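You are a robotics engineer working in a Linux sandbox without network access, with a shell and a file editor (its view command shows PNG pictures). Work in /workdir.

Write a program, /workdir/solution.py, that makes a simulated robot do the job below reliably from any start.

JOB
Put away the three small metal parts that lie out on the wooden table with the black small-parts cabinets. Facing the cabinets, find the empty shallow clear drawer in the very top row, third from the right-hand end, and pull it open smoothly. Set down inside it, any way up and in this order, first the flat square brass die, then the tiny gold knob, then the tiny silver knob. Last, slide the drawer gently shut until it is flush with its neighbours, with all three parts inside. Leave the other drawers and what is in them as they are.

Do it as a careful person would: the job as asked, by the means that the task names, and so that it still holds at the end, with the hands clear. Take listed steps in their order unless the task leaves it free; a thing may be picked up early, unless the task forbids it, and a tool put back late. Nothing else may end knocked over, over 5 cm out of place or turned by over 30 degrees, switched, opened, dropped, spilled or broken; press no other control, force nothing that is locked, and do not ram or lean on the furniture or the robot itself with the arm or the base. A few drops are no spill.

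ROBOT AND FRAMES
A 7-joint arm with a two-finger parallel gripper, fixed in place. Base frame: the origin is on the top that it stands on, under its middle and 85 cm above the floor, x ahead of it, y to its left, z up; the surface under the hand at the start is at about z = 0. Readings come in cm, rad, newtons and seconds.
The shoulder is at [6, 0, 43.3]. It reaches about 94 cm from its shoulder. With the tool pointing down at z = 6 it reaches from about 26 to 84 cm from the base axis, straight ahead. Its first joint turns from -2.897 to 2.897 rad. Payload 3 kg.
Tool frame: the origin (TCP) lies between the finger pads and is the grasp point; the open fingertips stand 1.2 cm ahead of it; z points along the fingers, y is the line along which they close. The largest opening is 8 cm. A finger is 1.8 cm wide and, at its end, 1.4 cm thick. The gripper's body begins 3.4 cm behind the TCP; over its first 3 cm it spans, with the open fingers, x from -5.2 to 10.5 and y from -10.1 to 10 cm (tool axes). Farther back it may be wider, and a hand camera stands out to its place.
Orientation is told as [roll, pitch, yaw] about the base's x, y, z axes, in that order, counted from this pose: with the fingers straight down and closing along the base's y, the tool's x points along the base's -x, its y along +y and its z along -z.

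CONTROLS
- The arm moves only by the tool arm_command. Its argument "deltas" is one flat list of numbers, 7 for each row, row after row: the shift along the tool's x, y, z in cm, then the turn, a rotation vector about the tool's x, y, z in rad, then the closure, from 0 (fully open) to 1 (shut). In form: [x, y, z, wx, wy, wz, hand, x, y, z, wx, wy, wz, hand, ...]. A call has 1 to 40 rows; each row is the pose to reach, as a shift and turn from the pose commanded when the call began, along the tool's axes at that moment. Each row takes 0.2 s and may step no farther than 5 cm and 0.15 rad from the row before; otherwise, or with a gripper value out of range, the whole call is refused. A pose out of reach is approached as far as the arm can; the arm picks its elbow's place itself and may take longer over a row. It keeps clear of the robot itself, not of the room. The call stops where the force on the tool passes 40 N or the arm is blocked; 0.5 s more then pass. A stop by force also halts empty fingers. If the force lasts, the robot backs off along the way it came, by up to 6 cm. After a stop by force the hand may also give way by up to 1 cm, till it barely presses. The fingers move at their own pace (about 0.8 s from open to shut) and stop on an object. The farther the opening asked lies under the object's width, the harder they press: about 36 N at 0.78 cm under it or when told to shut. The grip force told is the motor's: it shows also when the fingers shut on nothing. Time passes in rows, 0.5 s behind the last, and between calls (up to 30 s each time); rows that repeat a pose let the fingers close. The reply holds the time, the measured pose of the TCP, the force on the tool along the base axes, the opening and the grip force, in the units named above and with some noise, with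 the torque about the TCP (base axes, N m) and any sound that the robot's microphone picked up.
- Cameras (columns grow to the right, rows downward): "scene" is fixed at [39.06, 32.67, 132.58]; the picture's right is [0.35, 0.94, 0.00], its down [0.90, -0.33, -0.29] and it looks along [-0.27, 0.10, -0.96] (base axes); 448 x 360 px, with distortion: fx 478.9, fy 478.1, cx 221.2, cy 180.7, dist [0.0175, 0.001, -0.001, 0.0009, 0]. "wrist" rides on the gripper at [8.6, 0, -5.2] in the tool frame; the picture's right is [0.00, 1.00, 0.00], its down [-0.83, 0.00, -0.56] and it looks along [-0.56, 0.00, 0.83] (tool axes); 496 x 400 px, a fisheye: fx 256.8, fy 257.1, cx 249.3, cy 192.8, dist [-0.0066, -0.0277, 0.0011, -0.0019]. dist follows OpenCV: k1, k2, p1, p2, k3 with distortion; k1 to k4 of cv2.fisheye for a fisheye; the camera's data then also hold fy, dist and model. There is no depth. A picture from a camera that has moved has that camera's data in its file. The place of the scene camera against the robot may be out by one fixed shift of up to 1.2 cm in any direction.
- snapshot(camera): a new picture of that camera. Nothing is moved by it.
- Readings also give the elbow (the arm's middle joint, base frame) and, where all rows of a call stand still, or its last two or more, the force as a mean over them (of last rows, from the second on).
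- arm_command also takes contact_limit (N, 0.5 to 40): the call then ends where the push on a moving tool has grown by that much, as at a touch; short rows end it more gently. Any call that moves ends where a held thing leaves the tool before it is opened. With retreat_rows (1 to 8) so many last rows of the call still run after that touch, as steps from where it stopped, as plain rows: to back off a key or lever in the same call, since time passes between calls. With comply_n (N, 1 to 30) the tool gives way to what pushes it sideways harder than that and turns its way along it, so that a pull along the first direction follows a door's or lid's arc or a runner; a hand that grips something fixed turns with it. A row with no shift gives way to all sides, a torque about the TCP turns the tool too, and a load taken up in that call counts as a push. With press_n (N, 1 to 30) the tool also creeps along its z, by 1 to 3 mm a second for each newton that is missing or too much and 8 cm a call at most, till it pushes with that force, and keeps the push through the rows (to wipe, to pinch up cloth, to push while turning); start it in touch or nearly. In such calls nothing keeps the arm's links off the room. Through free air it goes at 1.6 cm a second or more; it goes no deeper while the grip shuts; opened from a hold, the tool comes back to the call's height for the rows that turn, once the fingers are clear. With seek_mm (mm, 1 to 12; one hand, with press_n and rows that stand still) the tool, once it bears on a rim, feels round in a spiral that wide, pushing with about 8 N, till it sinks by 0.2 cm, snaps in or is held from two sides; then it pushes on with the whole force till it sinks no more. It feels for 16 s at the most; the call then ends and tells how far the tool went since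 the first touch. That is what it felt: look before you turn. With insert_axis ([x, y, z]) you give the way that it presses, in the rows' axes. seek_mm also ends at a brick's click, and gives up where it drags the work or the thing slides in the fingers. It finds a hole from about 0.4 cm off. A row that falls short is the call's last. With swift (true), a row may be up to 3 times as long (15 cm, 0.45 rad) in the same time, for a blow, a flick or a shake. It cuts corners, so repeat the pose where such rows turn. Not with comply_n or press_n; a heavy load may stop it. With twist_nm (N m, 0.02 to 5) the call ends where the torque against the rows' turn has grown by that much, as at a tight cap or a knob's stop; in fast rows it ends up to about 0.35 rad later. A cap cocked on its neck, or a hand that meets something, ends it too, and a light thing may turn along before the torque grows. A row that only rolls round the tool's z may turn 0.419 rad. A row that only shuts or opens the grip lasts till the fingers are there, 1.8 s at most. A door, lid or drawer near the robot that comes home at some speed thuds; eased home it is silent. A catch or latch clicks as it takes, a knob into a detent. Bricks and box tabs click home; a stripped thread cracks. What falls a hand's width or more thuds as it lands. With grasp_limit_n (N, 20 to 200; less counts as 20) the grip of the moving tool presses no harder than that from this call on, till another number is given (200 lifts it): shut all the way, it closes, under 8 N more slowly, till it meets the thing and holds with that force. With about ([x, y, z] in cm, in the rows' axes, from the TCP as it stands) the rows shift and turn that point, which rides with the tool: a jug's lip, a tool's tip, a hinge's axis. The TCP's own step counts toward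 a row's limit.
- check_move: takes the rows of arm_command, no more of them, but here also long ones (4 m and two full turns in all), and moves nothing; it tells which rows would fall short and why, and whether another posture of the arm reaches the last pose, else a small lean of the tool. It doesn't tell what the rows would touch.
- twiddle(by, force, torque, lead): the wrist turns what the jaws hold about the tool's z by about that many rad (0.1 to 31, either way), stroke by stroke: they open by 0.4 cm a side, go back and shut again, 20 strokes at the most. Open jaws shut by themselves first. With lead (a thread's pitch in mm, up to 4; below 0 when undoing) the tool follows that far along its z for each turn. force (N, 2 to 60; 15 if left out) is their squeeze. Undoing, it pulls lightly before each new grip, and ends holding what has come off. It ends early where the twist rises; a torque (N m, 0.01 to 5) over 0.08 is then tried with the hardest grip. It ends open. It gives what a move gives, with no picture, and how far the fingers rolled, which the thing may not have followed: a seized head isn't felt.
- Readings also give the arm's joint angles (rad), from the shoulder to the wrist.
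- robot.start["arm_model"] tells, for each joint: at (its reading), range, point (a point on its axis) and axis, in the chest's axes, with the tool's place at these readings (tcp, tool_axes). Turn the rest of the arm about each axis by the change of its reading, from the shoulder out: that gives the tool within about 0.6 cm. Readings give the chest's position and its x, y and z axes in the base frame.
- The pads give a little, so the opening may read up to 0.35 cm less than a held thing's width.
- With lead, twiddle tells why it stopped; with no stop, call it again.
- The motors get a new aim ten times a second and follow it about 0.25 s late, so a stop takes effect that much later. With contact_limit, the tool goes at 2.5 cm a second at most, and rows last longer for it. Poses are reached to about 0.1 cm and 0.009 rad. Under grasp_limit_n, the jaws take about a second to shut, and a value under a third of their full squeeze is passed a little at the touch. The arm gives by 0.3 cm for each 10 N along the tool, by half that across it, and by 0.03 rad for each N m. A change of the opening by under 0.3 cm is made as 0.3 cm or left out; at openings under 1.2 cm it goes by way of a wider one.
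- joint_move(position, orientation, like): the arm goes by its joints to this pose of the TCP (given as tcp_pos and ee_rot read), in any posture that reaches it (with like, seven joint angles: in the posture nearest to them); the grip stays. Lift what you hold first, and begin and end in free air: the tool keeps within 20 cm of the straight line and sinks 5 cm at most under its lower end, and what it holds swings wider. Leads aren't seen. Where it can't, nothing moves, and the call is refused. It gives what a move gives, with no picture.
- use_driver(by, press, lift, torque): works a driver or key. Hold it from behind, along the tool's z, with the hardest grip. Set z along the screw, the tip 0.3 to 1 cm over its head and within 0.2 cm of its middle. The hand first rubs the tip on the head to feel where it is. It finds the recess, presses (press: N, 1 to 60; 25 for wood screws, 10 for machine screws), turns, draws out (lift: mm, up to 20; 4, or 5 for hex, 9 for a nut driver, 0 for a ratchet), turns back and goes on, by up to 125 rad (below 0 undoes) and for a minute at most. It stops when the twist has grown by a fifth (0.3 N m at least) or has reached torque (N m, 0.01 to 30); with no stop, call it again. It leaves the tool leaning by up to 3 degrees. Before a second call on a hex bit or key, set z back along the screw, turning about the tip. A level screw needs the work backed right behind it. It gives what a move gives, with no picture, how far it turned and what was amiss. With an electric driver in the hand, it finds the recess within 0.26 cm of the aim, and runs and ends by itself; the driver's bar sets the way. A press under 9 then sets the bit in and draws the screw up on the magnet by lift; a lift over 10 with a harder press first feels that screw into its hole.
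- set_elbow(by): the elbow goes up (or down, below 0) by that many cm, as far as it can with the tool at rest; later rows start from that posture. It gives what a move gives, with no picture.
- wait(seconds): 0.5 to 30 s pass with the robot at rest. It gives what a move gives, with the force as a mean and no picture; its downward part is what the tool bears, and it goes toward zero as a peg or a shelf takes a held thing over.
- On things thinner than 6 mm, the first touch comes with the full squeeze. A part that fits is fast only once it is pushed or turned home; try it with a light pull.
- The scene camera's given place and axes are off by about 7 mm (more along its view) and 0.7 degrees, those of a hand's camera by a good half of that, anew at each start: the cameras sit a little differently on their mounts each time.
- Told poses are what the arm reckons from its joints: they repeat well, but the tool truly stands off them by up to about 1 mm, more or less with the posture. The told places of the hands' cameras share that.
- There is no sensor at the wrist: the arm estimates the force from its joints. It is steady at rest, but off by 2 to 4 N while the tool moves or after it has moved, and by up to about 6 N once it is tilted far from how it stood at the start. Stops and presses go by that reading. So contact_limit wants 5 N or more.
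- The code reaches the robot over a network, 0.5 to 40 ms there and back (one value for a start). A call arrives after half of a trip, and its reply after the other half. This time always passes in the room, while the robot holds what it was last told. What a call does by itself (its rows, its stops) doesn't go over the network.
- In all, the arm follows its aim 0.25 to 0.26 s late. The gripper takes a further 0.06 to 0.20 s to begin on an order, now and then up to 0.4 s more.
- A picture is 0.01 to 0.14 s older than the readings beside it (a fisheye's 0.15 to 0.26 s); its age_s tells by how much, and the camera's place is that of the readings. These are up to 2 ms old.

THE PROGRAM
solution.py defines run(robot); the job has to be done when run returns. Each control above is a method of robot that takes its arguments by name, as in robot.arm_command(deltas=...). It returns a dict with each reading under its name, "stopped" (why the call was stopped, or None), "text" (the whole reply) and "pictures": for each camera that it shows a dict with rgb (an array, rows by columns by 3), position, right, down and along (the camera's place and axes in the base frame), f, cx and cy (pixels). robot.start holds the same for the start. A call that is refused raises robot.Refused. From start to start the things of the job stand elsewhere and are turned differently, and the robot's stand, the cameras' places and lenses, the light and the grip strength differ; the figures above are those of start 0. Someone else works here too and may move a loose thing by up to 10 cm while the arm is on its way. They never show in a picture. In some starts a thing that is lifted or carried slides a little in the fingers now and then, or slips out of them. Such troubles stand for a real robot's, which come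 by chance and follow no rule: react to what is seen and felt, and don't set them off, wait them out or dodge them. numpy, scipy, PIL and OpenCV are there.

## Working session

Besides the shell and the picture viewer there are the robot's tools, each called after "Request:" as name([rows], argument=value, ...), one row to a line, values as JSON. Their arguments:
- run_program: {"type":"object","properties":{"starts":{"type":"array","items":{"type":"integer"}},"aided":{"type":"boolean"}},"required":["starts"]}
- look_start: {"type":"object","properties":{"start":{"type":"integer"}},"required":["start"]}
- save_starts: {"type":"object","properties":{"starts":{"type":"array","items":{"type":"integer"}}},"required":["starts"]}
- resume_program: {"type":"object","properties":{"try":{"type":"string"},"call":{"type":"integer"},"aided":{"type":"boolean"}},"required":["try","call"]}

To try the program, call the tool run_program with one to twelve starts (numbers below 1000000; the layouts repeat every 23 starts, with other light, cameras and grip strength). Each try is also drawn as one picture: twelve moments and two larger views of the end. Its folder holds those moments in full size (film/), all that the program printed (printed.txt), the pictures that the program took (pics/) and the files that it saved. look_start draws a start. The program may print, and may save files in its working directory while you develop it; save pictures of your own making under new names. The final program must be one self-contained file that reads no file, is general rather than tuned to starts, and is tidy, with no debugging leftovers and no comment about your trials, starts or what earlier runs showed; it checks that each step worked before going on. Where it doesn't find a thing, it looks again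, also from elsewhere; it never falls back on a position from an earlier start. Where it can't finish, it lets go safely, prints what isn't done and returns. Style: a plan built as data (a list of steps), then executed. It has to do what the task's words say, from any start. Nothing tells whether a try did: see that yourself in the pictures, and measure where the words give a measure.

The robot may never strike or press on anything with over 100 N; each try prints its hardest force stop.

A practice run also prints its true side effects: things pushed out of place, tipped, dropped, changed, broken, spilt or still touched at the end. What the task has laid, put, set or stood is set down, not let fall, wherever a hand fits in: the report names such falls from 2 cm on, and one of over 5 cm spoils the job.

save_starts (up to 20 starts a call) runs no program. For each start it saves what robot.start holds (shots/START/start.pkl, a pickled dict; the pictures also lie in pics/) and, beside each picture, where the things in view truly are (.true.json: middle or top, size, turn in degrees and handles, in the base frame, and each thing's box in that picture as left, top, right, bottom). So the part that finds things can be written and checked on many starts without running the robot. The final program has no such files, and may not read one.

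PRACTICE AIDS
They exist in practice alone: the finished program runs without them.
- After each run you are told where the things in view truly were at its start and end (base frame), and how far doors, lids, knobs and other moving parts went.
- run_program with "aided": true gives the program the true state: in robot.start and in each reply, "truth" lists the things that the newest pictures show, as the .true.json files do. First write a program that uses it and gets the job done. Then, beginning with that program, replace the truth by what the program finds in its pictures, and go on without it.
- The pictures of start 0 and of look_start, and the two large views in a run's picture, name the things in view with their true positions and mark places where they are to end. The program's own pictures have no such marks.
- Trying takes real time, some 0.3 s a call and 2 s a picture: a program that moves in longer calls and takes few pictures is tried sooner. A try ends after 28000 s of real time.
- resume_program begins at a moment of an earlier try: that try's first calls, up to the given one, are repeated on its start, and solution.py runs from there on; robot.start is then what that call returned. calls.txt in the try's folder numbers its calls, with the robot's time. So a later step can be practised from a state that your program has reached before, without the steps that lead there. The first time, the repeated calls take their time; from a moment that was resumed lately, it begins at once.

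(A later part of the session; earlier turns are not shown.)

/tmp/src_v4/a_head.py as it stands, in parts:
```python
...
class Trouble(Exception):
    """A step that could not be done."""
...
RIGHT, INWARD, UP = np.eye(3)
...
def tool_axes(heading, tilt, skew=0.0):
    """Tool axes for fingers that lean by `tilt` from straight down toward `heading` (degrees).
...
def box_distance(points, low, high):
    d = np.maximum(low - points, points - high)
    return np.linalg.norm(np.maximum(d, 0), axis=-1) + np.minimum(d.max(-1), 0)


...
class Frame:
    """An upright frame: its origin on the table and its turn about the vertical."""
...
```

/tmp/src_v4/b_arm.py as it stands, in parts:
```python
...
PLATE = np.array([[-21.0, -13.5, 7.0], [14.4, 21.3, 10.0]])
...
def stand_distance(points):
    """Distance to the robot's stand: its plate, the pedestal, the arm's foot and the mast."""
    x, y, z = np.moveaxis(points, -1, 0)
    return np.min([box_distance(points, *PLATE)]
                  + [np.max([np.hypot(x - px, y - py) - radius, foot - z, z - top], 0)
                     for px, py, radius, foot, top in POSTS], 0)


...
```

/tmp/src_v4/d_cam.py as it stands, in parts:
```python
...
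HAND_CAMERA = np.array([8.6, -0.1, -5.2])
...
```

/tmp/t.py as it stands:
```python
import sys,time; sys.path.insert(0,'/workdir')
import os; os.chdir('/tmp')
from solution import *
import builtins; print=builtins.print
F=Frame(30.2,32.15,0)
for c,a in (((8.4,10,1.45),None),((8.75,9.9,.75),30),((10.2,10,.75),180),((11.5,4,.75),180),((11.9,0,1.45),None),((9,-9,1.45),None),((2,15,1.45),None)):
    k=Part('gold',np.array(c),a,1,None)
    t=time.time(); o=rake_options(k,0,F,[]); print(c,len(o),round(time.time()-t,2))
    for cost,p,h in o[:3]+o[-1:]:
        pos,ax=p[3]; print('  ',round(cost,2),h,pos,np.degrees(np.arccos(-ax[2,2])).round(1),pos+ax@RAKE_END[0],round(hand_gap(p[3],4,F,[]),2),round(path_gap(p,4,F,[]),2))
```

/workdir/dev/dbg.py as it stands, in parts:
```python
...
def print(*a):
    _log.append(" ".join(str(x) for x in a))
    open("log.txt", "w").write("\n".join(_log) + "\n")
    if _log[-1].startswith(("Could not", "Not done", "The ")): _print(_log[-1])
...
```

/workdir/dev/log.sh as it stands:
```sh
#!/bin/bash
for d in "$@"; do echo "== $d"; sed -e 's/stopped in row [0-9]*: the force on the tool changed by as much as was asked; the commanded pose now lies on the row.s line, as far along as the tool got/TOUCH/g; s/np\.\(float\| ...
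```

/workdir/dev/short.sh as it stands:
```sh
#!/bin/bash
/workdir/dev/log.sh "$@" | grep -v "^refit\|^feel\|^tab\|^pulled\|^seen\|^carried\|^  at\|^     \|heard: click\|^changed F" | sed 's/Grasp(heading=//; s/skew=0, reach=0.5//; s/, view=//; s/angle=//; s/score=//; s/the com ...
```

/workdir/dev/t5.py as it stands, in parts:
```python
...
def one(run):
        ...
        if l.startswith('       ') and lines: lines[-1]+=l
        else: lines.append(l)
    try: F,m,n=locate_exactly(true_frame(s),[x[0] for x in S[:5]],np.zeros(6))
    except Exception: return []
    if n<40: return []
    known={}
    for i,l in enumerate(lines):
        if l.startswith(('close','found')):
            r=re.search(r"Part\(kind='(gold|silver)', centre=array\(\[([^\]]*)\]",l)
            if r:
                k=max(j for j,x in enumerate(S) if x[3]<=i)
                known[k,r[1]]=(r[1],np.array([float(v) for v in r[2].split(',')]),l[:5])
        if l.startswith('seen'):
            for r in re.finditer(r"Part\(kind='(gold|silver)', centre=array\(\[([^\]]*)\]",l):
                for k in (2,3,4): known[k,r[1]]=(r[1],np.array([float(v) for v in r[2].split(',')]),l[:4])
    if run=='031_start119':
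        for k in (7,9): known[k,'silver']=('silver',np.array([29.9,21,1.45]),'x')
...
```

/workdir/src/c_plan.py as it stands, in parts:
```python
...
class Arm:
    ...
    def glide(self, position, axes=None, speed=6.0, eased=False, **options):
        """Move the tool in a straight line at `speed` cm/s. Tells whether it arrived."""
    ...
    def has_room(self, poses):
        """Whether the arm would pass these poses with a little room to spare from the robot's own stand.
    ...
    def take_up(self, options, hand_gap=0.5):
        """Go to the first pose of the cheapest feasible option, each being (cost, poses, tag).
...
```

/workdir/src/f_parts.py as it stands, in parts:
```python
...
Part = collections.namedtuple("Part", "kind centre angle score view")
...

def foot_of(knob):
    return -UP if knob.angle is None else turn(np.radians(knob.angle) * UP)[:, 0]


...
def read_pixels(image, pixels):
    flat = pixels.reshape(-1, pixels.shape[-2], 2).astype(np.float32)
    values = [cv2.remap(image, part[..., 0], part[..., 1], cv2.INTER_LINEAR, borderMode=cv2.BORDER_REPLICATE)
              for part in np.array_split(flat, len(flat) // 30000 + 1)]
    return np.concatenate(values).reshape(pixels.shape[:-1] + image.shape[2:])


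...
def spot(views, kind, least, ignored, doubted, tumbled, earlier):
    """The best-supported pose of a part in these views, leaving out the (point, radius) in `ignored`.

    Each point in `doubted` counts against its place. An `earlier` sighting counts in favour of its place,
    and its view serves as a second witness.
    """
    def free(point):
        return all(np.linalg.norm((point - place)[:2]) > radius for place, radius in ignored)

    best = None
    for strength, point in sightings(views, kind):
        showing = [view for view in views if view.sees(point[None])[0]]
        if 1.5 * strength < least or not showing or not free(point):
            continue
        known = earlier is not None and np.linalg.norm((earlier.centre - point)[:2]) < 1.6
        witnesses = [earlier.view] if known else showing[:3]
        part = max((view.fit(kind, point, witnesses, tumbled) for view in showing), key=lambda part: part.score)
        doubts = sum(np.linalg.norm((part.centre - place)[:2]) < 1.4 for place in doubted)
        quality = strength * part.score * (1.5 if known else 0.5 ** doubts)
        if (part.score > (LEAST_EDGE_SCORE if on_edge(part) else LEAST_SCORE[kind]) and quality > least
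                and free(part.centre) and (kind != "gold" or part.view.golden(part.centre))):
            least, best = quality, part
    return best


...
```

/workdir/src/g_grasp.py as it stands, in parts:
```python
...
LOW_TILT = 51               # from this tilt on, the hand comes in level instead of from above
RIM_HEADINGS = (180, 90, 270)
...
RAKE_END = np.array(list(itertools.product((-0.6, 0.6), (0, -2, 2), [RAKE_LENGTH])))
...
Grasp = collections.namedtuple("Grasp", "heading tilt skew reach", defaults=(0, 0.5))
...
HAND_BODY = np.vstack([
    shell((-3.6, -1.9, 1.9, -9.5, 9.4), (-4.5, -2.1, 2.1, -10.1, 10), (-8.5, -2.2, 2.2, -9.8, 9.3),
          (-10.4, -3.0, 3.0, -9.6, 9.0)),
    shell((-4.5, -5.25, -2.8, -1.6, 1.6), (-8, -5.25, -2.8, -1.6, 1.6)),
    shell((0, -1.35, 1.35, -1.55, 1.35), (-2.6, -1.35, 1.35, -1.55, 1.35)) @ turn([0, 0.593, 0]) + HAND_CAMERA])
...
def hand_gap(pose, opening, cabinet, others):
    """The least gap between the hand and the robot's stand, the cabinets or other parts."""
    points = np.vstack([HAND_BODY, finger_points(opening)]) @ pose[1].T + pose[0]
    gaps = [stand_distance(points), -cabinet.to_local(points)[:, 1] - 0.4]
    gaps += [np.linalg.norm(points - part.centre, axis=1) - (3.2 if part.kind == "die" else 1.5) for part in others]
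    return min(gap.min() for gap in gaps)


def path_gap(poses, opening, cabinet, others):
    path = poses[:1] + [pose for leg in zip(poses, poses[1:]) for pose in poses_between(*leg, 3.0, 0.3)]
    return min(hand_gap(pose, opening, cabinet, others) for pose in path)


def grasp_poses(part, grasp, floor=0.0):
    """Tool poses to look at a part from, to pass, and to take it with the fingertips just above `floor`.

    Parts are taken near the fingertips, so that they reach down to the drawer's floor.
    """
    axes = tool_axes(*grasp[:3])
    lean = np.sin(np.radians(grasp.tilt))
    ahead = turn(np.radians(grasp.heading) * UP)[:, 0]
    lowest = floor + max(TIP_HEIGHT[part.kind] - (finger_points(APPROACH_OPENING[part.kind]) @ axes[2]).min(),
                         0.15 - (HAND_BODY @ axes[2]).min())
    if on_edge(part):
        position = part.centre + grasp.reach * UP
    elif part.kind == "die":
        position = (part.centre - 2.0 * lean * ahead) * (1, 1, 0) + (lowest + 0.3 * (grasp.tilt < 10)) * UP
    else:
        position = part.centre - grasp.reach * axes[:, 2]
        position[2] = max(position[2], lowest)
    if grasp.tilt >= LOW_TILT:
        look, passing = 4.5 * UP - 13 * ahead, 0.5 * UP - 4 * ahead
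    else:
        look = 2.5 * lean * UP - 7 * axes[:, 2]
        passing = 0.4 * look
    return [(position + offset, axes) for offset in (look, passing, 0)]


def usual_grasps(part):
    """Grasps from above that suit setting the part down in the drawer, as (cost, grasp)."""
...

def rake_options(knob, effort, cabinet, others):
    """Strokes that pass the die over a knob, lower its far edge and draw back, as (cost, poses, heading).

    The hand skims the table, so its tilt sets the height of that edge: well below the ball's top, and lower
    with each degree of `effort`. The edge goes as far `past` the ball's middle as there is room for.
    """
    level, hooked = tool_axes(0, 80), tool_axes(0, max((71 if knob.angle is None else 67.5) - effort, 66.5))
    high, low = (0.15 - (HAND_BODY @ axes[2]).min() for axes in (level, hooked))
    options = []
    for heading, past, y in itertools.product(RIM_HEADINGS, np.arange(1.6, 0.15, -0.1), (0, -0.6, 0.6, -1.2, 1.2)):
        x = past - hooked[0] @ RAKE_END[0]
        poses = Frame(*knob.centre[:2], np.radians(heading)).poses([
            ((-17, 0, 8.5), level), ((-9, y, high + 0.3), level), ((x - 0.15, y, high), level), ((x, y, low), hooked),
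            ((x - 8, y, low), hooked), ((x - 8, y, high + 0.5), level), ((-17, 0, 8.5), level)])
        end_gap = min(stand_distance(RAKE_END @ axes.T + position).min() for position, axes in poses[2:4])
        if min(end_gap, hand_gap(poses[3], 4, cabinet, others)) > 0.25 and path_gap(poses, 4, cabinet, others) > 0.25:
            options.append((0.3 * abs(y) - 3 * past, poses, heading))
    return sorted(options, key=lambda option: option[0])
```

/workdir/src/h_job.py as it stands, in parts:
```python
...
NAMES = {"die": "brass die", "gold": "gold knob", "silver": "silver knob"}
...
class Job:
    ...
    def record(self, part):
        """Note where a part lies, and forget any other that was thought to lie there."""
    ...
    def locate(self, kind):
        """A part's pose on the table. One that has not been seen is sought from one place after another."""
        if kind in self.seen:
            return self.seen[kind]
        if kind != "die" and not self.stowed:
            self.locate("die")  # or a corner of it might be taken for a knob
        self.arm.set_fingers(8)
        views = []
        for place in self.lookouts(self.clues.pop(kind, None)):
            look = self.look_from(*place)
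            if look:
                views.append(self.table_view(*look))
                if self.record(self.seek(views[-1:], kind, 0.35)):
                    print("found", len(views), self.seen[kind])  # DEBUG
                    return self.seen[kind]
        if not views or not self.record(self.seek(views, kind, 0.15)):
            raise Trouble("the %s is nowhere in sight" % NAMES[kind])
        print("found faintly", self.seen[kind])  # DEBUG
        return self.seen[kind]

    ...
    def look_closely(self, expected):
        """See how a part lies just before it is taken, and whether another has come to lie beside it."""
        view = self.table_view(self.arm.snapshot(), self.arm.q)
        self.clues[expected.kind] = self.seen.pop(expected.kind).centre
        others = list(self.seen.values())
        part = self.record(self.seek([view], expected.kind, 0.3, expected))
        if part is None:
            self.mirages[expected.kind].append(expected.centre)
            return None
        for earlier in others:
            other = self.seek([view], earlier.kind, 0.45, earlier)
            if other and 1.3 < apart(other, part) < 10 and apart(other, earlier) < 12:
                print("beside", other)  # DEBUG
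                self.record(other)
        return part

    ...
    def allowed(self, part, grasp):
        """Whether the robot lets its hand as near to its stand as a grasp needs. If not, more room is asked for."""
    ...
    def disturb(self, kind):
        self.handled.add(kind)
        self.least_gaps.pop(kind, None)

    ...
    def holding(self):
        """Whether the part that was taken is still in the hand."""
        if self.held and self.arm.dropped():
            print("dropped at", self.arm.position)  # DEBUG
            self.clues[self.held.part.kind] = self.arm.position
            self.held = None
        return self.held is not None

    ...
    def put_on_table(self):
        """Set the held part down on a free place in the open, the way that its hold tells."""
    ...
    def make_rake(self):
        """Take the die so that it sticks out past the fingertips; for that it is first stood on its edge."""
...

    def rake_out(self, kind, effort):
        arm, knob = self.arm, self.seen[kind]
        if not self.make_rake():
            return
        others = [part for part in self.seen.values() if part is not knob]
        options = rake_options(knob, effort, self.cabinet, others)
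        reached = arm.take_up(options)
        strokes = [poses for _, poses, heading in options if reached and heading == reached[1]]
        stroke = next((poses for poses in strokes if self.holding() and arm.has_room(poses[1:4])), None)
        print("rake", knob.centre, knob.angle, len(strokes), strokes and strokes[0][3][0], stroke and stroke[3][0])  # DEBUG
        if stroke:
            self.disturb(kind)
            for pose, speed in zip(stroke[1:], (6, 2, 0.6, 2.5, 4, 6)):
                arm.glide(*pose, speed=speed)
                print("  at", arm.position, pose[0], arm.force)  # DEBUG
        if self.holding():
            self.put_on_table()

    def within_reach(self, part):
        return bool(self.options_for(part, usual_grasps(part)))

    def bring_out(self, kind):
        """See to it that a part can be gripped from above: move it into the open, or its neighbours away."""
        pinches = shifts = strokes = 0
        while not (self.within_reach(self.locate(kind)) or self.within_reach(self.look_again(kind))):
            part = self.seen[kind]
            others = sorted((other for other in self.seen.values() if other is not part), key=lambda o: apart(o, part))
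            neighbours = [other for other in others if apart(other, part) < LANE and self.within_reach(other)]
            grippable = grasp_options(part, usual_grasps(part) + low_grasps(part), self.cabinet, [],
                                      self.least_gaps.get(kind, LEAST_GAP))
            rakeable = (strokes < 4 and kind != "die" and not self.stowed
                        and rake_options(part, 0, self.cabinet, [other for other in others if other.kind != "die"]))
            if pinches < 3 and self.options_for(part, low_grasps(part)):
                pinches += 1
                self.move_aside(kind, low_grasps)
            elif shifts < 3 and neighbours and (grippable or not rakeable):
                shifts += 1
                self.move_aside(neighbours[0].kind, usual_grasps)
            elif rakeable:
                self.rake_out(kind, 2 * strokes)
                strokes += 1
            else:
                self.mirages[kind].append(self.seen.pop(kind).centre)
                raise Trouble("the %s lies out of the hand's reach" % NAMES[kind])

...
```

Request:
run_program(starts=[135,158,181,140])

```text
start 135: the program ran to its end; ended at 398 s after 250 calls; force stops 0; side effects: none; picture: runs/043_start135/film.png
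truly, at the start (base frame, cm): third top second small parts cabinet drawer middle [30.2, 39.5, 54.9], slid to 0.0 (shut 0.0, open 12.5); brass die middle [29.4, -2.2, 0.6], turned 44.0 degrees; lid knob middle [54.1, 11.9, 1.1], turned 64.0 degrees; third top third small parts cabinet drawer middle [39.9, 39.5, 54.9], slid to 0.0 (shut 0.0, open 12.5); lid knob middle [39.9, 39.6, 54.3], turned 180.0 degrees; third top right small parts cabinet drawer middle [49.6, 39.5, 54.9], slid to 0.0 (shut 0.0, open 12.5)
truly, at the end (base frame, cm): third top second small parts cabinet drawer middle [30.2, 39.5, 54.9], slid to 0.0 (shut 0.0, open 12.5); lid knob middle [30.2, 34.2, 54.3], turned -121.0 degrees; lid knob middle [30.1, 36.5, 54.3], turned 129.0 degrees; third top third small parts cabinet drawer middle [39.9, 39.5, 54.9], slid to 0.0 (shut 0.0, open 12.5); third top left small parts cabinet drawer middle [20.5, 39.5, 54.9], slid to 0.0 (shut 0.0, open 12.5); third second second small parts cabinet drawer middle [30.2, 39.5, 47.6], slid to 0.0 (shut 0.0, open 12.5); third second third small parts cabinet drawer middle [39.9, 39.5, 47.6], slid to 0.0 (shut 0.0, open 12.5); third second left small parts cabinet drawer middle [20.5, 39.5, 47.6], slid to 0.0 (shut 0.0, open 12.5); third top right small parts cabinet drawer middle [49.6, 39.5, 54.9], slid to 0.0 (shut 0.0, open 12.5); third third second small parts cabinet drawer middle [30.2, 39.5, 40.3], slid to 0.0 (shut 0.0, open 12.5); third third third small parts cabinet drawer middle [39.9, 39.5, 40.3], slid to 0.0 (shut 0.0, open 12.5); third third left small parts cabinet drawer middle [20.5, 39.5, 40.3], slid to 0.0 (shut 0.0, open 12.5); third second right small parts cabinet drawer middle [49.6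, 39.5, 47.6], slid to 0.0 (shut 0.0, open 12.5); fourth top right small parts cabinet drawer middle [4.6, 39.5, 54.9], slid to 0.0 (shut 0.0, open 12.5); third third right small parts cabinet drawer middle [49.6, 39.5, 40.3], slid to 0.0 (shut 0.0, open 12.5); third bottom second small parts cabinet drawer middle [30.2, 39.5, 33.0], slid to 0.0 (shut 0.0, open 12.5)
truly, parts that move: third top second small parts cabinet drawer slides from 0 (shut) to 125 (open) mm: 0 at the start, 0 to 123 on the way, 0 at the end; third top third small parts cabinet drawer slides from 0 (shut) to 125 (open) mm: 0 at the start, 0 to 0 on the way, 0 at the end; third top right small parts cabinet drawer slides from 0 (shut) to 125 (open) mm: 0 at the start, 0 to 0 on the way, 0 at the end; third second third small parts cabinet drawer slides from 0 (shut) to 125 (open) mm: 0 at the start, 0 to 0 on the way, 0 at the end; third second right small parts cabinet drawer slides from 0 (shut) to 125 (open) mm: 0 at the start, 0 to 0 on the way, 0 at the end; third second second small parts cabinet drawer slides from 0 (shut) to 125 (open) mm: 0 at the start, 0 to 0 on the way, 0 at the end; third third third small parts cabinet drawer slides from 0 (shut) to 125 (open) mm: 0 at the start, 0 to 0 on the way, 0 at the end; third third right small parts cabinet drawer slides from 0 (shut) to 125 (open) mm: 0 at the start, 0 to 0 on the way, 0 at the end
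The three parts are in the drawer, and it is shut.

start 158: the program ran to its end; ended at 426 s after 311 calls; force stops 0; side effects: none; picture: runs/043_start158/film.png
truly, at the start (base frame, cm): third top second small parts cabinet drawer middle [30.2, 39.5, 54.9], slid to 0.0 (shut 0.0, open 12.5); brass die middle [29.4, -2.2, 0.6], turned 44.0 degrees; lid knob middle [54.1, 11.9, 1.1], turned 64.0 degrees; third top third small parts cabinet drawer middle [39.9, 39.5, 54.9], slid to 0.0 (shut 0.0, open 12.5); third top right small parts cabinet drawer middle [49.6, 39.5, 54.9], slid to 0.0 (shut 0.0, open 12.5)
truly, at the end (base frame, cm): third top second small parts cabinet drawer middle [30.2, 27.2, 54.9], slid to 12.27 (shut 0.0, open 12.5); brass die middle [30.1, 26.6, 53.8], turned -4.0 degrees; third top second small parts cabinet drawer inside top [30.2, 27.4, 53.2], turned 0.0 degrees; lid knob middle [13.3, 10.0, 1.1], turned 175.0 degrees; lid knob middle [54.1, 11.9, 1.1], turned 64.0 degrees; third bottom right small parts cabinet drawer middle [49.6, 39.5, 33.0], slid to 0.0 (shut 0.0, open 12.5); third third right small parts cabinet drawer middle [49.6, 39.5, 40.3], slid to 0.0 (shut 0.0, open 12.5); top right small parts cabinet drawer middle [49.6, 39.5, 24.8], slid to 0.0 (shut 0.0, open 12.5); third bottom third small parts cabinet drawer middle [39.9, 39.5, 33.0], slid to 0.0 (shut 0.0, open 12.5); lid knob middle [39.8, 39.6, 32.4], turned 180.0 degrees; third third third small parts cabinet drawer middle [39.9, 39.5, 40.3], slid to 0.0 (shut 0.0, open 12.5); top third small parts cabinet drawer middle [39.9, 39.5, 24.8], slid to 0.0 (shut 0.0, open 12.5); box hinge leaf middle [39.9, 39.0, 23.1], turned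 to 0.0 degrees (shut 0.0, open 150.0); third second right small parts cabinet drawer middle [49.6, 39.5, 47.6], slid to 0.0 (shut 0.0, open 12.5); box hinge middle [39.9, 40.1, 23.4], turned 180.0 degrees; second right small parts cabinet drawer middle [49.6, 39.5, 17.5], slid to 0.0 (shut 0.0, open 12.5)
truly, parts that move: third top second small parts cabinet drawer slides from 0 (shut) to 125 (open) mm: 0 at the start, 0 to 122.9 on the way, 122.7 at the end; third top third small parts cabinet drawer slides from 0 (shut) to 125 (open) mm: 0 at the start, 0 to 0 on the way, 0 at the end; third top right small parts cabinet drawer slides from 0 (shut) to 125 (open) mm: 0 at the start, 0 to 0 on the way, 0 at the end; third second third small parts cabinet drawer slides from 0 (shut) to 125 (open) mm: 0 at the start, 0 to 0 on the way, 0 at the end; third second right small parts cabinet drawer slides from 0 (shut) to 125 (open) mm: 0 at the start, 0 to 0 on the way, 0 at the end; third second second small parts cabinet drawer slides from 0 (shut) to 125 (open) mm: 0 at the start, 0 to 0 on the way, 0 at the end; third third third small parts cabinet drawer slides from 0 (shut) to 125 (open) mm: 0 at the start, 0 to 0 on the way, 0 at the end; third third right small parts cabinet drawer slides from 0 (shut) to 125 (open) mm: 0 at the start, 0 to 0 on the way, 0 at the end
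Could not put the gold knob into the drawer: the gold knob is nowhere in sight.
Could not put the gold knob into the drawer: the gold knob is nowhere in sight.
Not done: put the gold knob into the drawer; put the silver knob into the drawer; slide the drawer shut.

start 181: the program ran to its end; ended at 504 s after 317 calls; force stops 0; side effects: none; picture: runs/043_start181/film.png
truly, at the start (base frame, cm): third top second small parts cabinet drawer middle [30.2, 39.5, 54.9], slid to 0.0 (shut 0.0, open 12.5); brass die middle [29.4, -2.2, 0.6], turned 44.0 degrees; lid knob middle [54.1, 11.9, 1.1], turned 64.0 degrees; third top left small parts cabinet drawer middle [20.5, 39.5, 54.9], slid to 0.0 (shut 0.0, open 12.5); fourth top right small parts cabinet drawer middle [4.6, 39.5, 54.9], slid to 0.0 (shut 0.0, open 12.5); fourth top third small parts cabinet drawer middle [-5.1, 39.5, 54.9], slid to 0.0 (shut 0.0, open 12.5); third second left small parts cabinet drawer middle [20.5, 39.5, 47.6], slid to 0.0 (shut 0.0, open 12.5); fourth second right small parts cabinet drawer middle [4.6, 39.5, 47.6], slid to 0.0 (shut 0.0, open 12.5); third second second small parts cabinet drawer middle [30.2, 39.5, 47.6], slid to 0.0 (shut 0.0, open 12.5); fourth second third small parts cabinet drawer middle [-5.1, 39.5, 47.6], slid to 0.0 (shut 0.0, open 12.5); third top third small parts cabinet drawer middle [39.9, 39.5, 54.9], slid to 0.0 (shut 0.0, open 12.5); third third left small parts cabinet drawer middle [20.5, 39.5, 40.3], slid to 0.0 (shut 0.0, open 12.5); fourth third right small parts cabinet drawer middle [4.6, 39.5, 40.3], slid to 0.0 (shut 0.0, open 12.5); third second third small parts cabinet drawer middle [39.9, 39.5, 47.6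], slid to 0.0 (shut 0.0, open 12.5); third third second small parts cabinet drawer middle [30.2, 39.5, 40.3], slid to 0.0 (shut 0.0, open 12.5); fourth third third small parts cabinet drawer middle [-5.1, 39.5, 40.3], slid to 0.0 (shut 0.0, open 12.5)
truly, at the end (base frame, cm): third top second small parts cabinet drawer middle [30.2, 39.5, 54.9], slid to -0.0 (shut 0.0, open 12.5); third top left small parts cabinet drawer middle [20.5, 39.5, 54.9], slid to 0.0 (shut 0.0, open 12.5); third top third small parts cabinet drawer middle [39.9, 39.5, 54.9], slid to 0.0 (shut 0.0, open 12.5); third second second small parts cabinet drawer middle [30.2, 39.5, 47.6], slid to 0.0 (shut 0.0, open 12.5); third second left small parts cabinet drawer middle [20.5, 39.5, 47.6], slid to 0.0 (shut 0.0, open 12.5); third second third small parts cabinet drawer middle [39.9, 39.5, 47.6], slid to 0.0 (shut 0.0, open 12.5); third top right small parts cabinet drawer middle [49.6, 39.5, 54.9], slid to 0.0 (shut 0.0, open 12.5); third third second small parts cabinet drawer middle [30.2, 39.5, 40.3], slid to 0.0 (shut 0.0, open 12.5); third third left small parts cabinet drawer middle [20.5, 39.5, 40.3], slid to 0.0 (shut 0.0, open 12.5); third third third small parts cabinet drawer middle [39.9, 39.5, 40.3], slid to 0.0 (shut 0.0, open 12.5); third second right small parts cabinet drawer middle [49.6, 39.5, 47.6], slid to 0.0 (shut 0.0, open 12.5); fourth top right small parts cabinet drawer middle [4.6, 39.5, 54.9], slid to 0.0 (shut 0.0, open 12.5); fourth second right small parts cabinet drawer middle [4.6, 39.5, 47.6], slid to 0.0 (shut 0.0, open 12.5); third bottom second small parts cabinet drawer middle [30.2, 39.5, 33.0], slid to 0.0 (shut 0.0, open 12.5); third third right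 small parts cabinet drawer middle [49.6, 39.5, 40.3], slid to 0.0 (shut 0.0, open 12.5); third bottom left small parts cabinet drawer middle [20.5, 39.5, 33.0], slid to 0.0 (shut 0.0, open 12.5)
truly, parts that move: third top second small parts cabinet drawer slides from 0 (shut) to 125 (open) mm: 0 at the start, 0 to 124.8 on the way, -0 at the end; third top left small parts cabinet drawer slides from 0 (shut) to 125 (open) mm: 0 at the start, 0 to 0 on the way, 0 at the end; fourth top right small parts cabinet drawer slides from 0 (shut) to 125 (open) mm: 0 at the start, 0 to 0 on the way, 0 at the end; fourth top third small parts cabinet drawer slides from 0 (shut) to 125 (open) mm: 0 at the start, 0 to 0 on the way, 0 at the end; third second left small parts cabinet drawer slides from 0 (shut) to 125 (open) mm: 0 at the start, 0 to 0 on the way, 0 at the end; fourth second right small parts cabinet drawer slides from 0 (shut) to 125 (open) mm: 0 at the start, 0 to 0 on the way, 0 at the end; third second second small parts cabinet drawer slides from 0 (shut) to 125 (open) mm: 0 at the start, 0 to 0 on the way, 0 at the end; fourth second third small parts cabinet drawer slides from 0 (shut) to 125 (open) mm: 0 at the start, 0 to 0 on the way, 0 at the end
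The three parts are in the drawer, and it is shut.

start 140: the program ran to its end; ended at 352 s after 231 calls; force stops 0; side effects: none; picture: runs/043_start140/film.png
truly, at the start (base frame, cm): third top second small parts cabinet drawer middle [30.2, 39.5, 54.9], slid to 0.0 (shut 0.0, open 12.5); brass die middle [26.0, -0.2, 0.6], turned -30.0 degrees; third top second small parts cabinet drawer inside top [30.2, 39.6, 53.2], turned 0.0 degrees; lid knob middle [30.9, -1.8, 1.1], turned -2.0 degrees; fourth top right small parts cabinet drawer middle [4.6, 39.5, 54.9], slid to 0.0 (shut 0.0, open 12.5); third top left small parts cabinet drawer middle [20.5, 39.5, 54.9], slid to 0.0 (shut 0.0, open 12.5); lid knob middle [20.5, 39.6, 54.3], turned 180.0 degrees; fourth top third small parts cabinet drawer middle [-5.1, 39.5, 54.9], slid to 0.0 (shut 0.0, open 12.5); fourth second right small parts cabinet drawer middle [4.6, 39.5, 47.6], slid to 0.0 (shut 0.0, open 12.5); third second left small parts cabinet drawer middle [20.5, 39.5, 47.6], slid to 0.0 (shut 0.0, open 12.5); fourth second third small parts cabinet drawer middle [-5.1, 39.5, 47.6], slid to 0.0 (shut 0.0, open 12.5); fourth top second small parts cabinet drawer middle [-14.8, 39.5, 54.9], slid to 0.0 (shut 0.0, open 12.5); fourth third right small parts cabinet drawer middle [4.6, 39.5, 40.3], slid to 0.0 (shut 0.0, open 12.5); third second second small parts cabinet drawer middle [30.2, 39.5, 47.6], slid to 0.0 (shut 0.0, open 12.5); third third left small parts cabinet drawer middle [20.5, 39.5, 40.3], slid to 0.0 (shut 0.0, open 12.5); fourth second second small parts cabinet drawer middle [-14.8, 39.5, 47.6], slid to 0.0 (shut 0.0, open 12.5)
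truly, at the end (base frame, cm): 
truly, parts that move: third top second small parts cabinet drawer slides from 0 (shut) to 125 (open) mm: 0 at the start, 0 to 123.4 on the way, 0 at the end; fourth top right small parts cabinet drawer slides from 0 (shut) to 125 (open) mm: 0 at the start, 0 to 0 on the way, 0 at the end; third top left small parts cabinet drawer slides from 0 (shut) to 125 (open) mm: 0 at the start, 0 to 0 on the way, 0 at the end; fourth top third small parts cabinet drawer slides from 0 (shut) to 125 (open) mm: 0 at the start, 0 to 0 on the way, 0 at the end; fourth second right small parts cabinet drawer slides from 0 (shut) to 125 (open) mm: 0 at the start, 0 to 0 on the way, 0 at the end; third second left small parts cabinet drawer slides from 0 (shut) to 125 (open) mm: 0 at the start, 0 to 0 on the way, 0 at the end; fourth second third small parts cabinet drawer slides from 0 (shut) to 125 (open) mm: 0 at the start, 0 to 0 on the way, 0 at the end; fourth top second small parts cabinet drawer slides from 0 (shut) to 125 (open) mm: 0 at the start, 0 to 0 on the way, 0 at the end
The three parts are in the drawer, and it is shut.
```

```bash
cd /workdir; for s in 135 158 181 140; do echo == $s; grep -v "^refit\|^feel\|^tab\|^pulled\|^seen\|^carried\|^  at\|^     \|heard: click\|^changed F\|^lift\|^allowed.*True\|changed by as much" runs/043_start$s/log.txt | sed 's/Grasp(heading=//; s/np.int64//g; s/np.float32//g; s/skew=0, reach=0.5//; s/, view=//; s/angle=//; s/score=//; s/Part(kind=//; s/centre=array//; s/the commanded pose is now the measured one//; s/  */ /g' | cut -c1-110; done
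```

```text
== 135
found 1 'gold', ([8.82, 9.74, 1.45]), None, (0.84773785))
close (225), tilt=50, ) 'die', ([29.71, -2.18, 0.6 ]), (44), (0.86893815))
grip 3.95 None [30.85 -1.15 1.87] [30.81 -1.12 1.84]
lowered [ 0.01 -0.04 0.16] 3.95 None
found 1 'die', ([34.74, 6.09, 2. ]), (46), (0.91294575))
close (316), tilt=0, skew=0, reach=2.3499999999999996) 'die', ([34.65, 6.05, 2. ]), (45), (0.8227231))
grip 3.95 None [34.67 6.01 4.32] [34.65 6.05 4.35]
 ! 85.3 the held thing left the tool; [35.43 4.41 10.15] 0.0
mismatch [-0.29 0.59 0.42 2.51 -0.81 1.23 -0.27] [-0.19 -0.19 -0.05 0.24 -0.84 -0.99 -0.43]
rake [8.82 9.74 1.45] None 0 [] None
dropped at [35.42 4.41 10.15]
found 1 'die', ([37.61, 2.46, 0.6 ]), (48), (0.9364589))
found 1 'gold', ([8.69, 9.82, 1.45]), None, (0.90062577))
close (228), tilt=50, ) 'die', ([37.55, 2.47, 0.6 ]), (46), (0.8874961))
grip 3.95 None [38.61 3.56 1.9 ] [38.61 3.58 1.84]
lowered [ 0.01 -0.04 0.1 ] 3.95 None
found 1 'die', ([42.74, 10.04, 2. ]), (46), (0.86695653))
close (316), tilt=0, skew=0, reach=2.3499999999999996) 'die', ([42.64, 10.01, 2. ]), (45), (0.8409923))
grip 3.95 None [42.62 9.97 4.33] [42.64 10.01 4.35]
rake [8.69 9.82 1.45] None 17 [11.44 11.02 3.44] [11.94 10.42 3.44]
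lowered [-0.06 -0.02 0.02] 3.95 None
found 1 'die', ([30.74, 10.1 , 0.6 ]), (2), (0.9255706))
found 1 'gold', ([12.93, 9.85, 1.45]), None, (0.6455299))
close 180, tilt=51, skew=15, reach=0.5) 'gold', ([12.82, 9.88, 1.45]), None, (0.68439054))
grip 1.36 None [13.26 10.03 2.25] [13.2 10.01 2.2 ]
lowered [ 0.02 -0.03 0.04] 1.36 None
found 1 'gold', ([38.49, 2.12, 1.45]), None, (0.8573896))
close (182), tilt=33, ) 'die', ([30.71, 10.09, 0.6 ]), (3), (0.91092217))
grip 3.99 None [31.78 10.15 1.63] [31.79 10.15 1.63]
lowered [ 0. -0.06 0.34] 3.95 None
changed 19.17
close np.float64(161.23232083325146), tilt=0, ) 'gold', ([38.47, 2.07, 1.45]), None, (0.8011711))
grip 1.36 None [38.48 2. 1.93] [38.47 2.07 1.95]
lowered [ 0.03 -0.03 -0.01] 1.36 None
changed 2.46
close np.float64(-143.78477138211224), tilt=0, ) 'silver', ([54.43, 11.9 , 1.45]), None, (0.7623613))
grip 1.4 None [54.43 11.91 1.97] [54.43 11.9 1.95]
lowered [-0.07 0.07 0.01] 1.36 None
changed 2.43
The three parts are in the drawer, and it is shut.
== 158
found 1 'gold', ([ 8.54, 10.08, 1.45]), None, (0.90283775))
close (224), tilt=50, ) 'die', ([29.57, -2.06, 0.6 ]), (44), (0.8059075))
grip 3.97 None [30.69 -0.97 1.61] [30.67 -1. 1.59]
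lowered [-0.01 -0.04 0.18] 3.97 None
found 1 'die', ([34.6 , 6.23, 2. ]), (46), (0.85454345))
close (316), tilt=0, skew=0, reach=2.3499999999999996) 'die', ([34.49, 6.15, 2. ]), (44), (0.7874672))
grip 3.97 None [34.49 6.08 4.35] [34.49 6.15 4.35]
rake [ 8.54 10.08 1.45] None 19 [11.46 11.28 3.65] [11.76 10.68 3.65]
lowered [-0.08 -0.02 0.11] 3.97 None
found 1 'die', ([30.52, 10.24, 0.6 ]), (0), (0.87167597))
found 1 'gold', ([13.55, 10.13, 1.45]), None, (0.6034221))
close (180), tilt=33, ) 'die', ([30.51, 10.21, 0.6 ]), (0), (0.8863883))
grip 3.97 None [31.61 10.21 1.63] [31.6 10.21 1.63]
 ! 183.2 stopped in row 7: the held thing left the tool; [35.46 10.26 8.81] 0.57
dropped at [35.46 10.26 8.82]
found 1 'die', ([36.88, 9.89, 0.6 ]), (53), (0.88434696))
close (143), tilt=33, ) 'die', ([36.9, 9.9, 0.6]), (53), (0.90872693))
grip 3.97 None [37.78 9.25 1.6 ] [37.77 9.24 1.63]
lowered [ 0.02 -0.06 0.16] 3.97 None
changed 19.06
mismatch [-0.26 0.05 0.32 2.41 0.27 1.06 -0.07] [ 0.15 -0. -0.15 -0. 0.01 0. -0.01]
close np.float64(188.2989224047805), tilt=48, ) None
found 3 'gold', ([13.52, 10.06, 1.45]), None, (0.6267586))
close np.float64(188.20992822233865), tilt=48, ) None
found faintly 'gold', ([13.54, 10. , 1.45]), None, (0.698404))
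close np.float64(187.9827340490043), tilt=48, ) None
refused it found no way there; nothing moved
refused it found no way there; nothing moved
refused it found no way there; nothing moved
refused it found no way there; nothing moved
refused it found no way there; nothing moved
refused it found no way there; nothing moved
refused it found no way there; nothing moved
refused it found no way there; nothing moved
refused it found no way there; nothing moved
Could not put the gold knob into the drawer: the gold knob is nowhere in sight.
refused it found no way there; nothing moved
refused it found no way there; nothing moved
refused it found no way there; nothing moved
refused it found no way there; nothing moved
refused it found no way there; nothing moved
refused it found no way there; nothing moved
refused it found no way there; nothing moved
refused it found no way there; nothing moved
refused it found no way there; nothing moved
Could not put the gold knob into the drawer: the gold knob is nowhere in sight.
Not done: put the gold knob into the drawer; put the silver knob into the drawer; slide the drawer shut.
== 181
mismatch [ 0.69 -0.08 -0.82 2.48 1.2 1.93 0.69] [-0.11 0.01 0.11 0. 0.01 0.01 -0. ]
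found 1 'gold', ([8.52, 9.66, 1.45]), None, (0.7945694))
close (225), tilt=50, ) 'die', ([29.29, -2.25, 0.6 ]), (44), (0.8060853))
grip 3.98 None [30.41 -1.22 1.59] [30.39 -1.18 1.59]
 ! 48.5 the held thing left the tool; [40.68 13.19 10.91] 0.0
dropped at [40.68 13.19 10.91]
found 1 'die', ([35.71, 19.01, 0.6 ]), (78), (0.849025))
close (78), tilt=50, ) 'die', ([35.72, 18.89, 0.6 ]), (79), (0.71436375))
grip 3.98 None [35.42 17.38 1.62] [35.42 17.39 1.59]
lowered [-0.02 -0.01 0.08] 3.98 None
found 1 'die', ([33.86, 14. , 2. ]), (90), (0.8385765))
close (360), tilt=0, skew=0, reach=2.3499999999999996) 'die', ([33.87, 13.93, 2. ]), (90), (0.7022971))
grip 3.98 None [33.84 13.91 4.32] [33.87 13.93 4.35]
 ! 115.3 the held thing left the tool; [44.25 14.94 9.21] 0.0
rake [8.52 9.66 1.45] None 0 [] None
dropped at [44.25 14.94 9.21]
found 1 'die', ([44.04, 16.74, 2. ]), (122), (0.77235746))
found 1 'gold', ([8.46, 9.63, 1.45]), None, (0.80890155))
close (212), tilt=0, skew=0, reach=2.3499999999999996) 'die', ([43.96, 16.75, 2. ]), (123), (0.7496097))
grip 3.98 None [43.91 16.73 4.34] [43.96 16.75 4.35]
rake [8.46 9.63 1.45] None 10 [11.4 10.83 3.44] [11.9 10.83 3.44]
 ! 159.3 stopped in row 6: the held thing left the tool; [25.41 9.64 8.45] 0.0
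dropped at [25.41 9.63 8.45]
found 1 'die', ([22.33, 10.04, 0.6 ]), (2), (0.8364285))
found 1 'gold', ([ 9.89, 11.65, 1.45]), None, (0.6612755))
close (182), tilt=50, ) 'die', ([22.32, 10.03, 0.6 ]), (0), (0.8027203))
grip 3.98 None [23.87 10.1 1.79] [23.85 10.03 1.84]
 ! 188.0 the held thing left the tool; [28.13 13.56 10.02] 0.0
mismatch [ 0.15 0.43 0.22 2.61 0.46 0.88 -1.34] [-0. -0.02 -0.01 0.06 -0.1 -0.15 0.63]
dropped at [28.13 13.56 10.02]
found 1 'die', ([27.26, 16.55, 0.6 ]), (22), (0.82236123))
close (112), tilt=50, ) 'die', ([27.27, 16.46, 0.6 ]), (22), (0.8031912))
grip 0.0 None [27.88 15.01 1.58] [27.84 15.04 1.59]
found 1 'die', ([26.53, 24.5 , 0.6 ]), (18), (0.7284386))
close (108), tilt=50, ) 'die', ([26.59, 24.52, 0.6 ]), (17), (0.7006262))
grip 3.98 None [27.06 23.07 1.68] [27.04 23.05 1.59]
lowered [0.07 0.01 0.03] 3.98 None
found 1 'die', ([29.98, 13.99, 2. ]), (90), (0.8256125))
mismatch [ 0.44 0.44 0.23 2.54 2.61 -0.19 1.17] [-0.01 -0.01 0.04 0.03 -0.12 0.01 0.15]
mismatch [ 0.44 0.44 0.23 2.54 2.61 -0.19 1.17] [-0.01 -0.01 0.04 0.02 -0.13 0.01 0.15]
mismatch [ 0.44 0.44 0.23 2.54 2.61 -0.19 1.17] [-0.01 -0.01 0.04 0.02 -0.13 0.01 0.15]
close (360), tilt=0, skew=0, reach=2.3499999999999996) 'die', ([29.99, 13.96, 2. ]), (90), (0.74941665))
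grip 3.98 None [30.01 13.96 4.3 ] [29.99 13.96 4.35]
rake [ 9.89 11.65 1.45] None 75 [12.06 11.65 3.22] [12.06 11.65 3.22]
lowered [-0.01 0.06 0.6 ] 3.96 None
found 1 'die', ([29.73, 10.12, 0.6 ]), (-1), (0.86103594))
found 1 'gold', ([18.14, 11.66, 1.45]), None, (0.74869287))
mismatch [ 0.18 0.11 -0.13 2.21 -0.06 0.58 -0.09] [ 0.11 0. -0.11 0. 0.02 -0. -0.01]
close (179), tilt=33, ) 'die', ([29.71, 10.04, 0.6 ]), (0), (0.84710574))
grip 3.98 None [30.79 10.06 1.62] [30.8 10.04 1.63]
lowered [-0.06 0.06 0.04] 3.98 None
changed 19.06
close np.float64(178.846510770677), tilt=48, ) 'gold', ([18.55, 11.68, 0.75]), (177), (0.85963374))
close (177), tilt=48, ) 'gold', ([18.56, 11.66, 0.75]), (177), (0.8296146))
grip 1.34 None [18.89 11.64 1.73] [18.93 11.64 1.72]
lowered [-0.04 0.05 0.04] 1.34 None
changed 3.25
close np.float64(-166.21835411796502), tilt=0, ) 'silver', ([54.01, 11.77, 1.45]), None, (0.6895215))
grip 1.36 None [54. 11.81 1.97] [54.01 11.77 1.95]
lowered [0.01 0.05 0.79] 1.36 None
changed 6.05
refused it found no way there; nothing moved
The three parts are in the drawer, and it is shut.
== 140
mismatch [ 0.7 0.05 -0.86 2.37 1.25 2.01 0.68] [-0.14 -0.01 0.15 0. -0. -0.01 0. ]
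found 1 'silver', ([ 8.94, 11.72, 1.45]), None, (0.79860646))
beside 'gold', ([30.78, -1.67, 1.45]), None, (0.76094383))
close (150), tilt=33, ) 'die', ([25.92, -0.08, 0.6 ]), (59), (0.9380739))
grip 3.99 None [26.87 -0.68 1.56] [26.85 -0.64 1.63]
lowered [-0.01 0.03 0.06] 3.99 None
found 1 'die', ([37.94, 6.3 , 0.6 ]), (46), (0.89715534))
close (136), tilt=50, ) 'die', ([37.98, 6.29, 0.6 ]), (46), (0.91095996))
grip 0.0 None [39.07 5.22 1.56] [39.08 5.23 1.59]
found 1 'die', ([39.59, 15.74, 0.6 ]), (43), (0.9038977))
close (133), tilt=50, ) 'die', ([39.59, 15.73, 0.6 ]), (44), (0.8996119))
grip 3.99 None [40.67 14.66 1.65] [40.65 14.63 1.59]
lowered [ 0.01 -0.07 -0.02] 3.99 None
found 1 'die', ([41.87, 10.42, 2. ]), (135), (0.8396388))
close (225), tilt=0, skew=0, reach=2.3499999999999996) 'die', ([41.9, 10.4, 2. ]), (136), (0.8114618))
grip 3.95 None [41.87 10.36 4.33] [41.9 10.4 4.35]
rake [ 8.94 11.72 1.45] None 63 [11.45 11.72 3.65] [11.75 11.72 3.65]
lowered [-0.02 0.05 0.09] 3.95 None
found 1 'die', ([29.84, 10.43, 0.6 ]), (0), (0.89486337))
found 1 'silver', ([14.1 , 11.69, 1.45]), None, (0.83442))
close (180), tilt=33, ) 'die', ([29.82, 10.38, 0.6 ]), (0), (0.8685419))
grip 3.99 None [30.96 10.32 1.68] [30.91 10.38 1.63]
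lowered [0.06 0.05 0.31] 3.95 None
changed 19.09
close np.float64(198.6362658943504), tilt=0, ) 'gold', ([30.7 , -1.72, 1.45]), None, (0.79157245))
grip 1.44 None [30.72 -1.77 1.97] [30.7 -1.72 1.95]
lowered [0. 0.03 0.01] 1.44 None
changed 2.71
close np.float64(190.2997392246831), tilt=48, ) 'silver', ([13.71, 11.8 , 1.45]), None, (0.5501827))
grip 1.44 None [14.08 11.9 1.79] [14.07 11.86 1.78]
lowered [ 0.06 0.02 -0.03] 1.44 None
changed 3.86
The three parts are in the drawer, and it is shut.
```

```bash
cd /workdir; cat > /tmp/e3.py <<'EOF'
import sys; sys.path.insert(0,'dev'); from ed import sub
sub('g_grasp.py','''    if grasp.tilt >= LOW_TILT:
        look, passing = 4.5 * UP - 13 * ahead, 0.5 * UP - 4 * ahead
    else:
        look = 2.5 * lean * UP - 7 * axes[:, 2]
        passing = 0.4 * look
''','''    look = 2.5 * lean * UP - 7 * axes[:, 2]
    passing = 0.4 * look
    sight = np.linspace(part.centre, position + look + axes @ HAND_CAMERA, 20)
    if grasp.tilt >= LOW_TILT or grasp.tilt > 30 and box_distance(sight, *PLATE).min() < 1.5:
        look, passing = 4.5 * UP - 13 * ahead, 0.5 * UP - 4 * ahead
''')
sub('g_grasp.py','''    Parts are taken near the fingertips, so that they reach down to the drawer's floor.
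''','''    Parts are taken near the fingertips, so that they reach down to the drawer's floor. Where the rim of the
    robot's stand would hide the part from above, the hand comes in level.
''')
s=open('src/g_grasp.py').read()
s=s[:s.index('def rake_options')]+'''def skimming(tilt):
    """The TCP's height and the tool's axes for a tilted hand that just clears the table."""
    axes = tool_axes(0, tilt)
    return 0.15 - (HAND_BODY @ axes[2]).min(), axes


def rake_options(knob, cabinet, others):
    """Strokes that pass the die over a knob, lower its far edge and draw back, as (cost, poses, heading).

    The hand's tilt sets the height of that edge, which goes as far `past` the ball's middle as there is room
    for. A first short pull makes room for a second, deeper hook.
    """
    (high, level), (middle, leaning), (low, steep) = map(skimming, (80, 71 if knob.angle is None else 68, 67))
    options = []
    for heading, past, y in itertools.product(RIM_HEADINGS, np.arange(1.6, 0.15, -0.1), (0, -0.6, 0.6, -1.2, 1.2)):
        x = past - leaning[0] @ RAKE_END[0]
        again = x - max(past - 0.4, 0.4)
        poses = Frame(*knob.centre[:2], np.radians(heading)).poses([
            ((-17, 0, 8.5), level), ((-9, 0, high + 0.3), level),
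            ((x - 0.15, y, high), level), ((x, y, middle), leaning), ((x - 2, y, middle), leaning),
            ((x - 2, y, high), level), ((again - 0.15, y, high), level), ((again, y, low), steep),
            ((x - 11, y, low), steep), ((x - 11, y, high + 0.5), level), ((-17, 0, 8.5), level)])
        end_gap = min(stand_distance(RAKE_END @ axes.T + position).min() for position, axes in poses[2:4])
        if min(end_gap, hand_gap(poses[3], 4, cabinet, others)) > 0.25 and path_gap(poses, 4, cabinet, others) > 0.25:
            options.append((0.3 * abs(y) - 3 * past, poses, heading))
    return sorted(options, key=lambda option: option[0])
'''
open('src/g_grasp.py','w').write(s)
s=open('src/h_job.py').read()
i,j=s.index('    def rake_out'),s.index('    def within_reach')
s=s[:i]+'''    def rake_out(self, kind):
        arm, knob = self.arm, self.seen[kind]
        if not self.make_rake():
            return
        options = rake_options(knob, self.cabinet, [part for part in self.seen.values() if part.kind != kind])
        reached = arm.take_up(options)
        if reached and arm.glide(*reached[0][1]):
            strokes = (poses for _, poses, heading in options
                       if heading == reached[1] and arm.has_room([poses[2], poses[3], poses[7]]))
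            for pose, speed in zip(next(strokes, [])[2:], (2.5, 0.8, 1.5, 2, 2, 0.8, 2.5, 4, 6)):
                arm.glide(*pose, speed=speed)
                print("  at", arm.position, pose[0], arm.force)  # DEBUG
                self.disturb(kind)
                if arm.stopped:
                    arm.glide(*reached[0][1])
                    break
            print("rake", knob.centre, knob.angle, options[0][1][3][0])  # DEBUG
            arm.glide(*reached[0][0])
        if self.holding():
            self.put_on_table()

'''+s[j:]
open('src/h_job.py','w').write(s)
sub('h_job.py','''                self.rake_out(kind, 2 * strokes)
                strokes += 1''','''                strokes += 1
                self.rake_out(kind)''')
sub('h_job.py','rake_options(part, 0, self.cabinet,','rake_options(part, self.cabinet,')
sub('h_job.py','strokes < 4 and','strokes < 5 and')
sub('g_grasp.py','''((x - 11, y, high + 0.5), level), ((-17, 0, 8.5), level)])''','''((x - 11, y, high + 0.5), level)])''')
sub('h_job.py','(2.5, 0.8, 1.5, 2, 2, 0.8, 2.5, 4, 6)','(2.5, 0.8, 1.5, 2, 2, 0.8, 2.5, 4)')
sub('h_job.py','''        if part is None:
            self.mirages[expected.kind].append(expected.centre)
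            return None
''','''        if part is None:
            missed_before = doubts_about(expected, self.mirages[expected.kind])
            self.mirages[expected.kind].append(expected.centre)
            return self.record(expected) if missed_before else None
''')
sub('h_job.py','''        """See how a part lies just before it is taken, and whether another has come to lie beside it."""
''','''        """See how a part lies just before it is taken, and whether another has come to lie beside it.

        A part that shows again from elsewhere, but still not from here, is left for the fingers to find.
        """
''')
sub('f_parts.py','''        doubts = sum(np.linalg.norm((part.centre - place)[:2]) < 1.4 for place in doubted)
        quality = strength * part.score * (1.5 if known else 0.5 ** doubts)
''','''        quality = strength * part.score * (1.5 if known else 0.5 ** doubts_about(part, doubted))
''')
sub('f_parts.py','''def foot_of(knob):''','''def doubts_about(part, doubted):
    return sum(np.linalg.norm((part.centre - place)[:2]) < 1.4 for place in doubted)


def foot_of(knob):''')
sub('h_job.py','''            raise Trouble("the %s is nowhere in sight" % NAMES[kind])''','''            self.mirages[kind].clear()
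            raise Trouble("the %s is nowhere in sight" % NAMES[kind])''')
EOF
python3 /tmp/e3.py; dev/mk.sh
cat > dev/short.sh <<'EOF'
#!/bin/bash
for r in "$@"; do for d in /workdir/runs/$r*; do echo == $(basename $d)
grep -v "^refit\|^feel\|^tab\|^pulled\|^seen\|^carried\|^  at\|^     \|heard: click\|^changed F\|^lift\|^allowed.*True\|changed by as much\|^beside" $d/log.txt | uniq | sed 's/Grasp(heading=//; s/np.int64//g; s/np.float[0-9]*//g; s/skew=0, //; s/reach=0.5//; s/, view=//; s/angle=//; s/score=//; s/Part(kind=//; s/centre=array//; s/the commanded pose is now the measured one//; s/\(\.[0-9][0-9]\)[0-9]*/\1/g; s/[(),]//g; s/  */ /g; s/^\(grip [0-9.]* None\).*/\1/' | cut -c1-110; done; done
EOF
cat > dev/odd.sh <<'EOF'
#!/bin/bash
# only what is out of the ordinary
for r in "$@"; do for d in /workdir/runs/$r*; do echo == $(basename $d) $(grep -c ^close $d/log.txt) looks, changed $(grep "^changed [0-9]" $d/log.txt | cut -d' ' -f2 | cut -c1-5 | tr '\n' ' ')
/workdir/dev/short.sh $(basename $d) | grep "^dropped\|^swing\|^rake\|^Could\|^Not\|^close.*None$\|faintly\|^allowed\|^ !\|^grip 0\|^grip.*stopped\|^refused\|thud\|^found [2-9]" | grep -v "left the tool"; done; done
EOF
chmod +x dev/*.sh; sed -i 's/rake_options(k,0,F/rake_options(k,F/' /tmp/t.py; python3 /tmp/t.py | head -12
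```

```text
(8.4, 10, 1.45) 13 0.19
   -2.04 180 [11.52 11.2   3.65] 71.0 [ 7.6  11.2   1.67] 0.33 0.33
   -1.92 180 [11.62 10.6   3.65] 71.0 [ 7.7  10.6   1.67] 0.38 0.38
   -1.74 180 [11.62 11.2   3.65] 71.0 [ 7.7  11.2   1.67] 0.38 0.38
   -0.24 180 [12.12 11.2   3.65] 71.0 [ 8.2  11.2   1.67] 0.63 0.63
(8.75, 9.9, 0.75) 20 0.25
   -3.24 180 [11.36 11.1   3.33] 68.0 [ 7.55 11.1   1.15] 0.3 0.3
   -2.94 180 [11.46 11.1   3.33] 68.0 [ 7.65 11.1   1.15] 0.3 0.3
   -2.64 180 [11.56 11.1   3.33] 68.0 [ 7.75 11.1   1.15] 0.34 0.34
   -0.24 180 [12.36 11.1   3.33] 68.0 [ 8.55 11.1   1.15] 0.81 0.81
(10.2, 10, 0.75) 62 0.52
   -4.8 180 [12.41 10.    3.33] 68.0 [ 8.6  10.    1.15] 0.84 0.84
```

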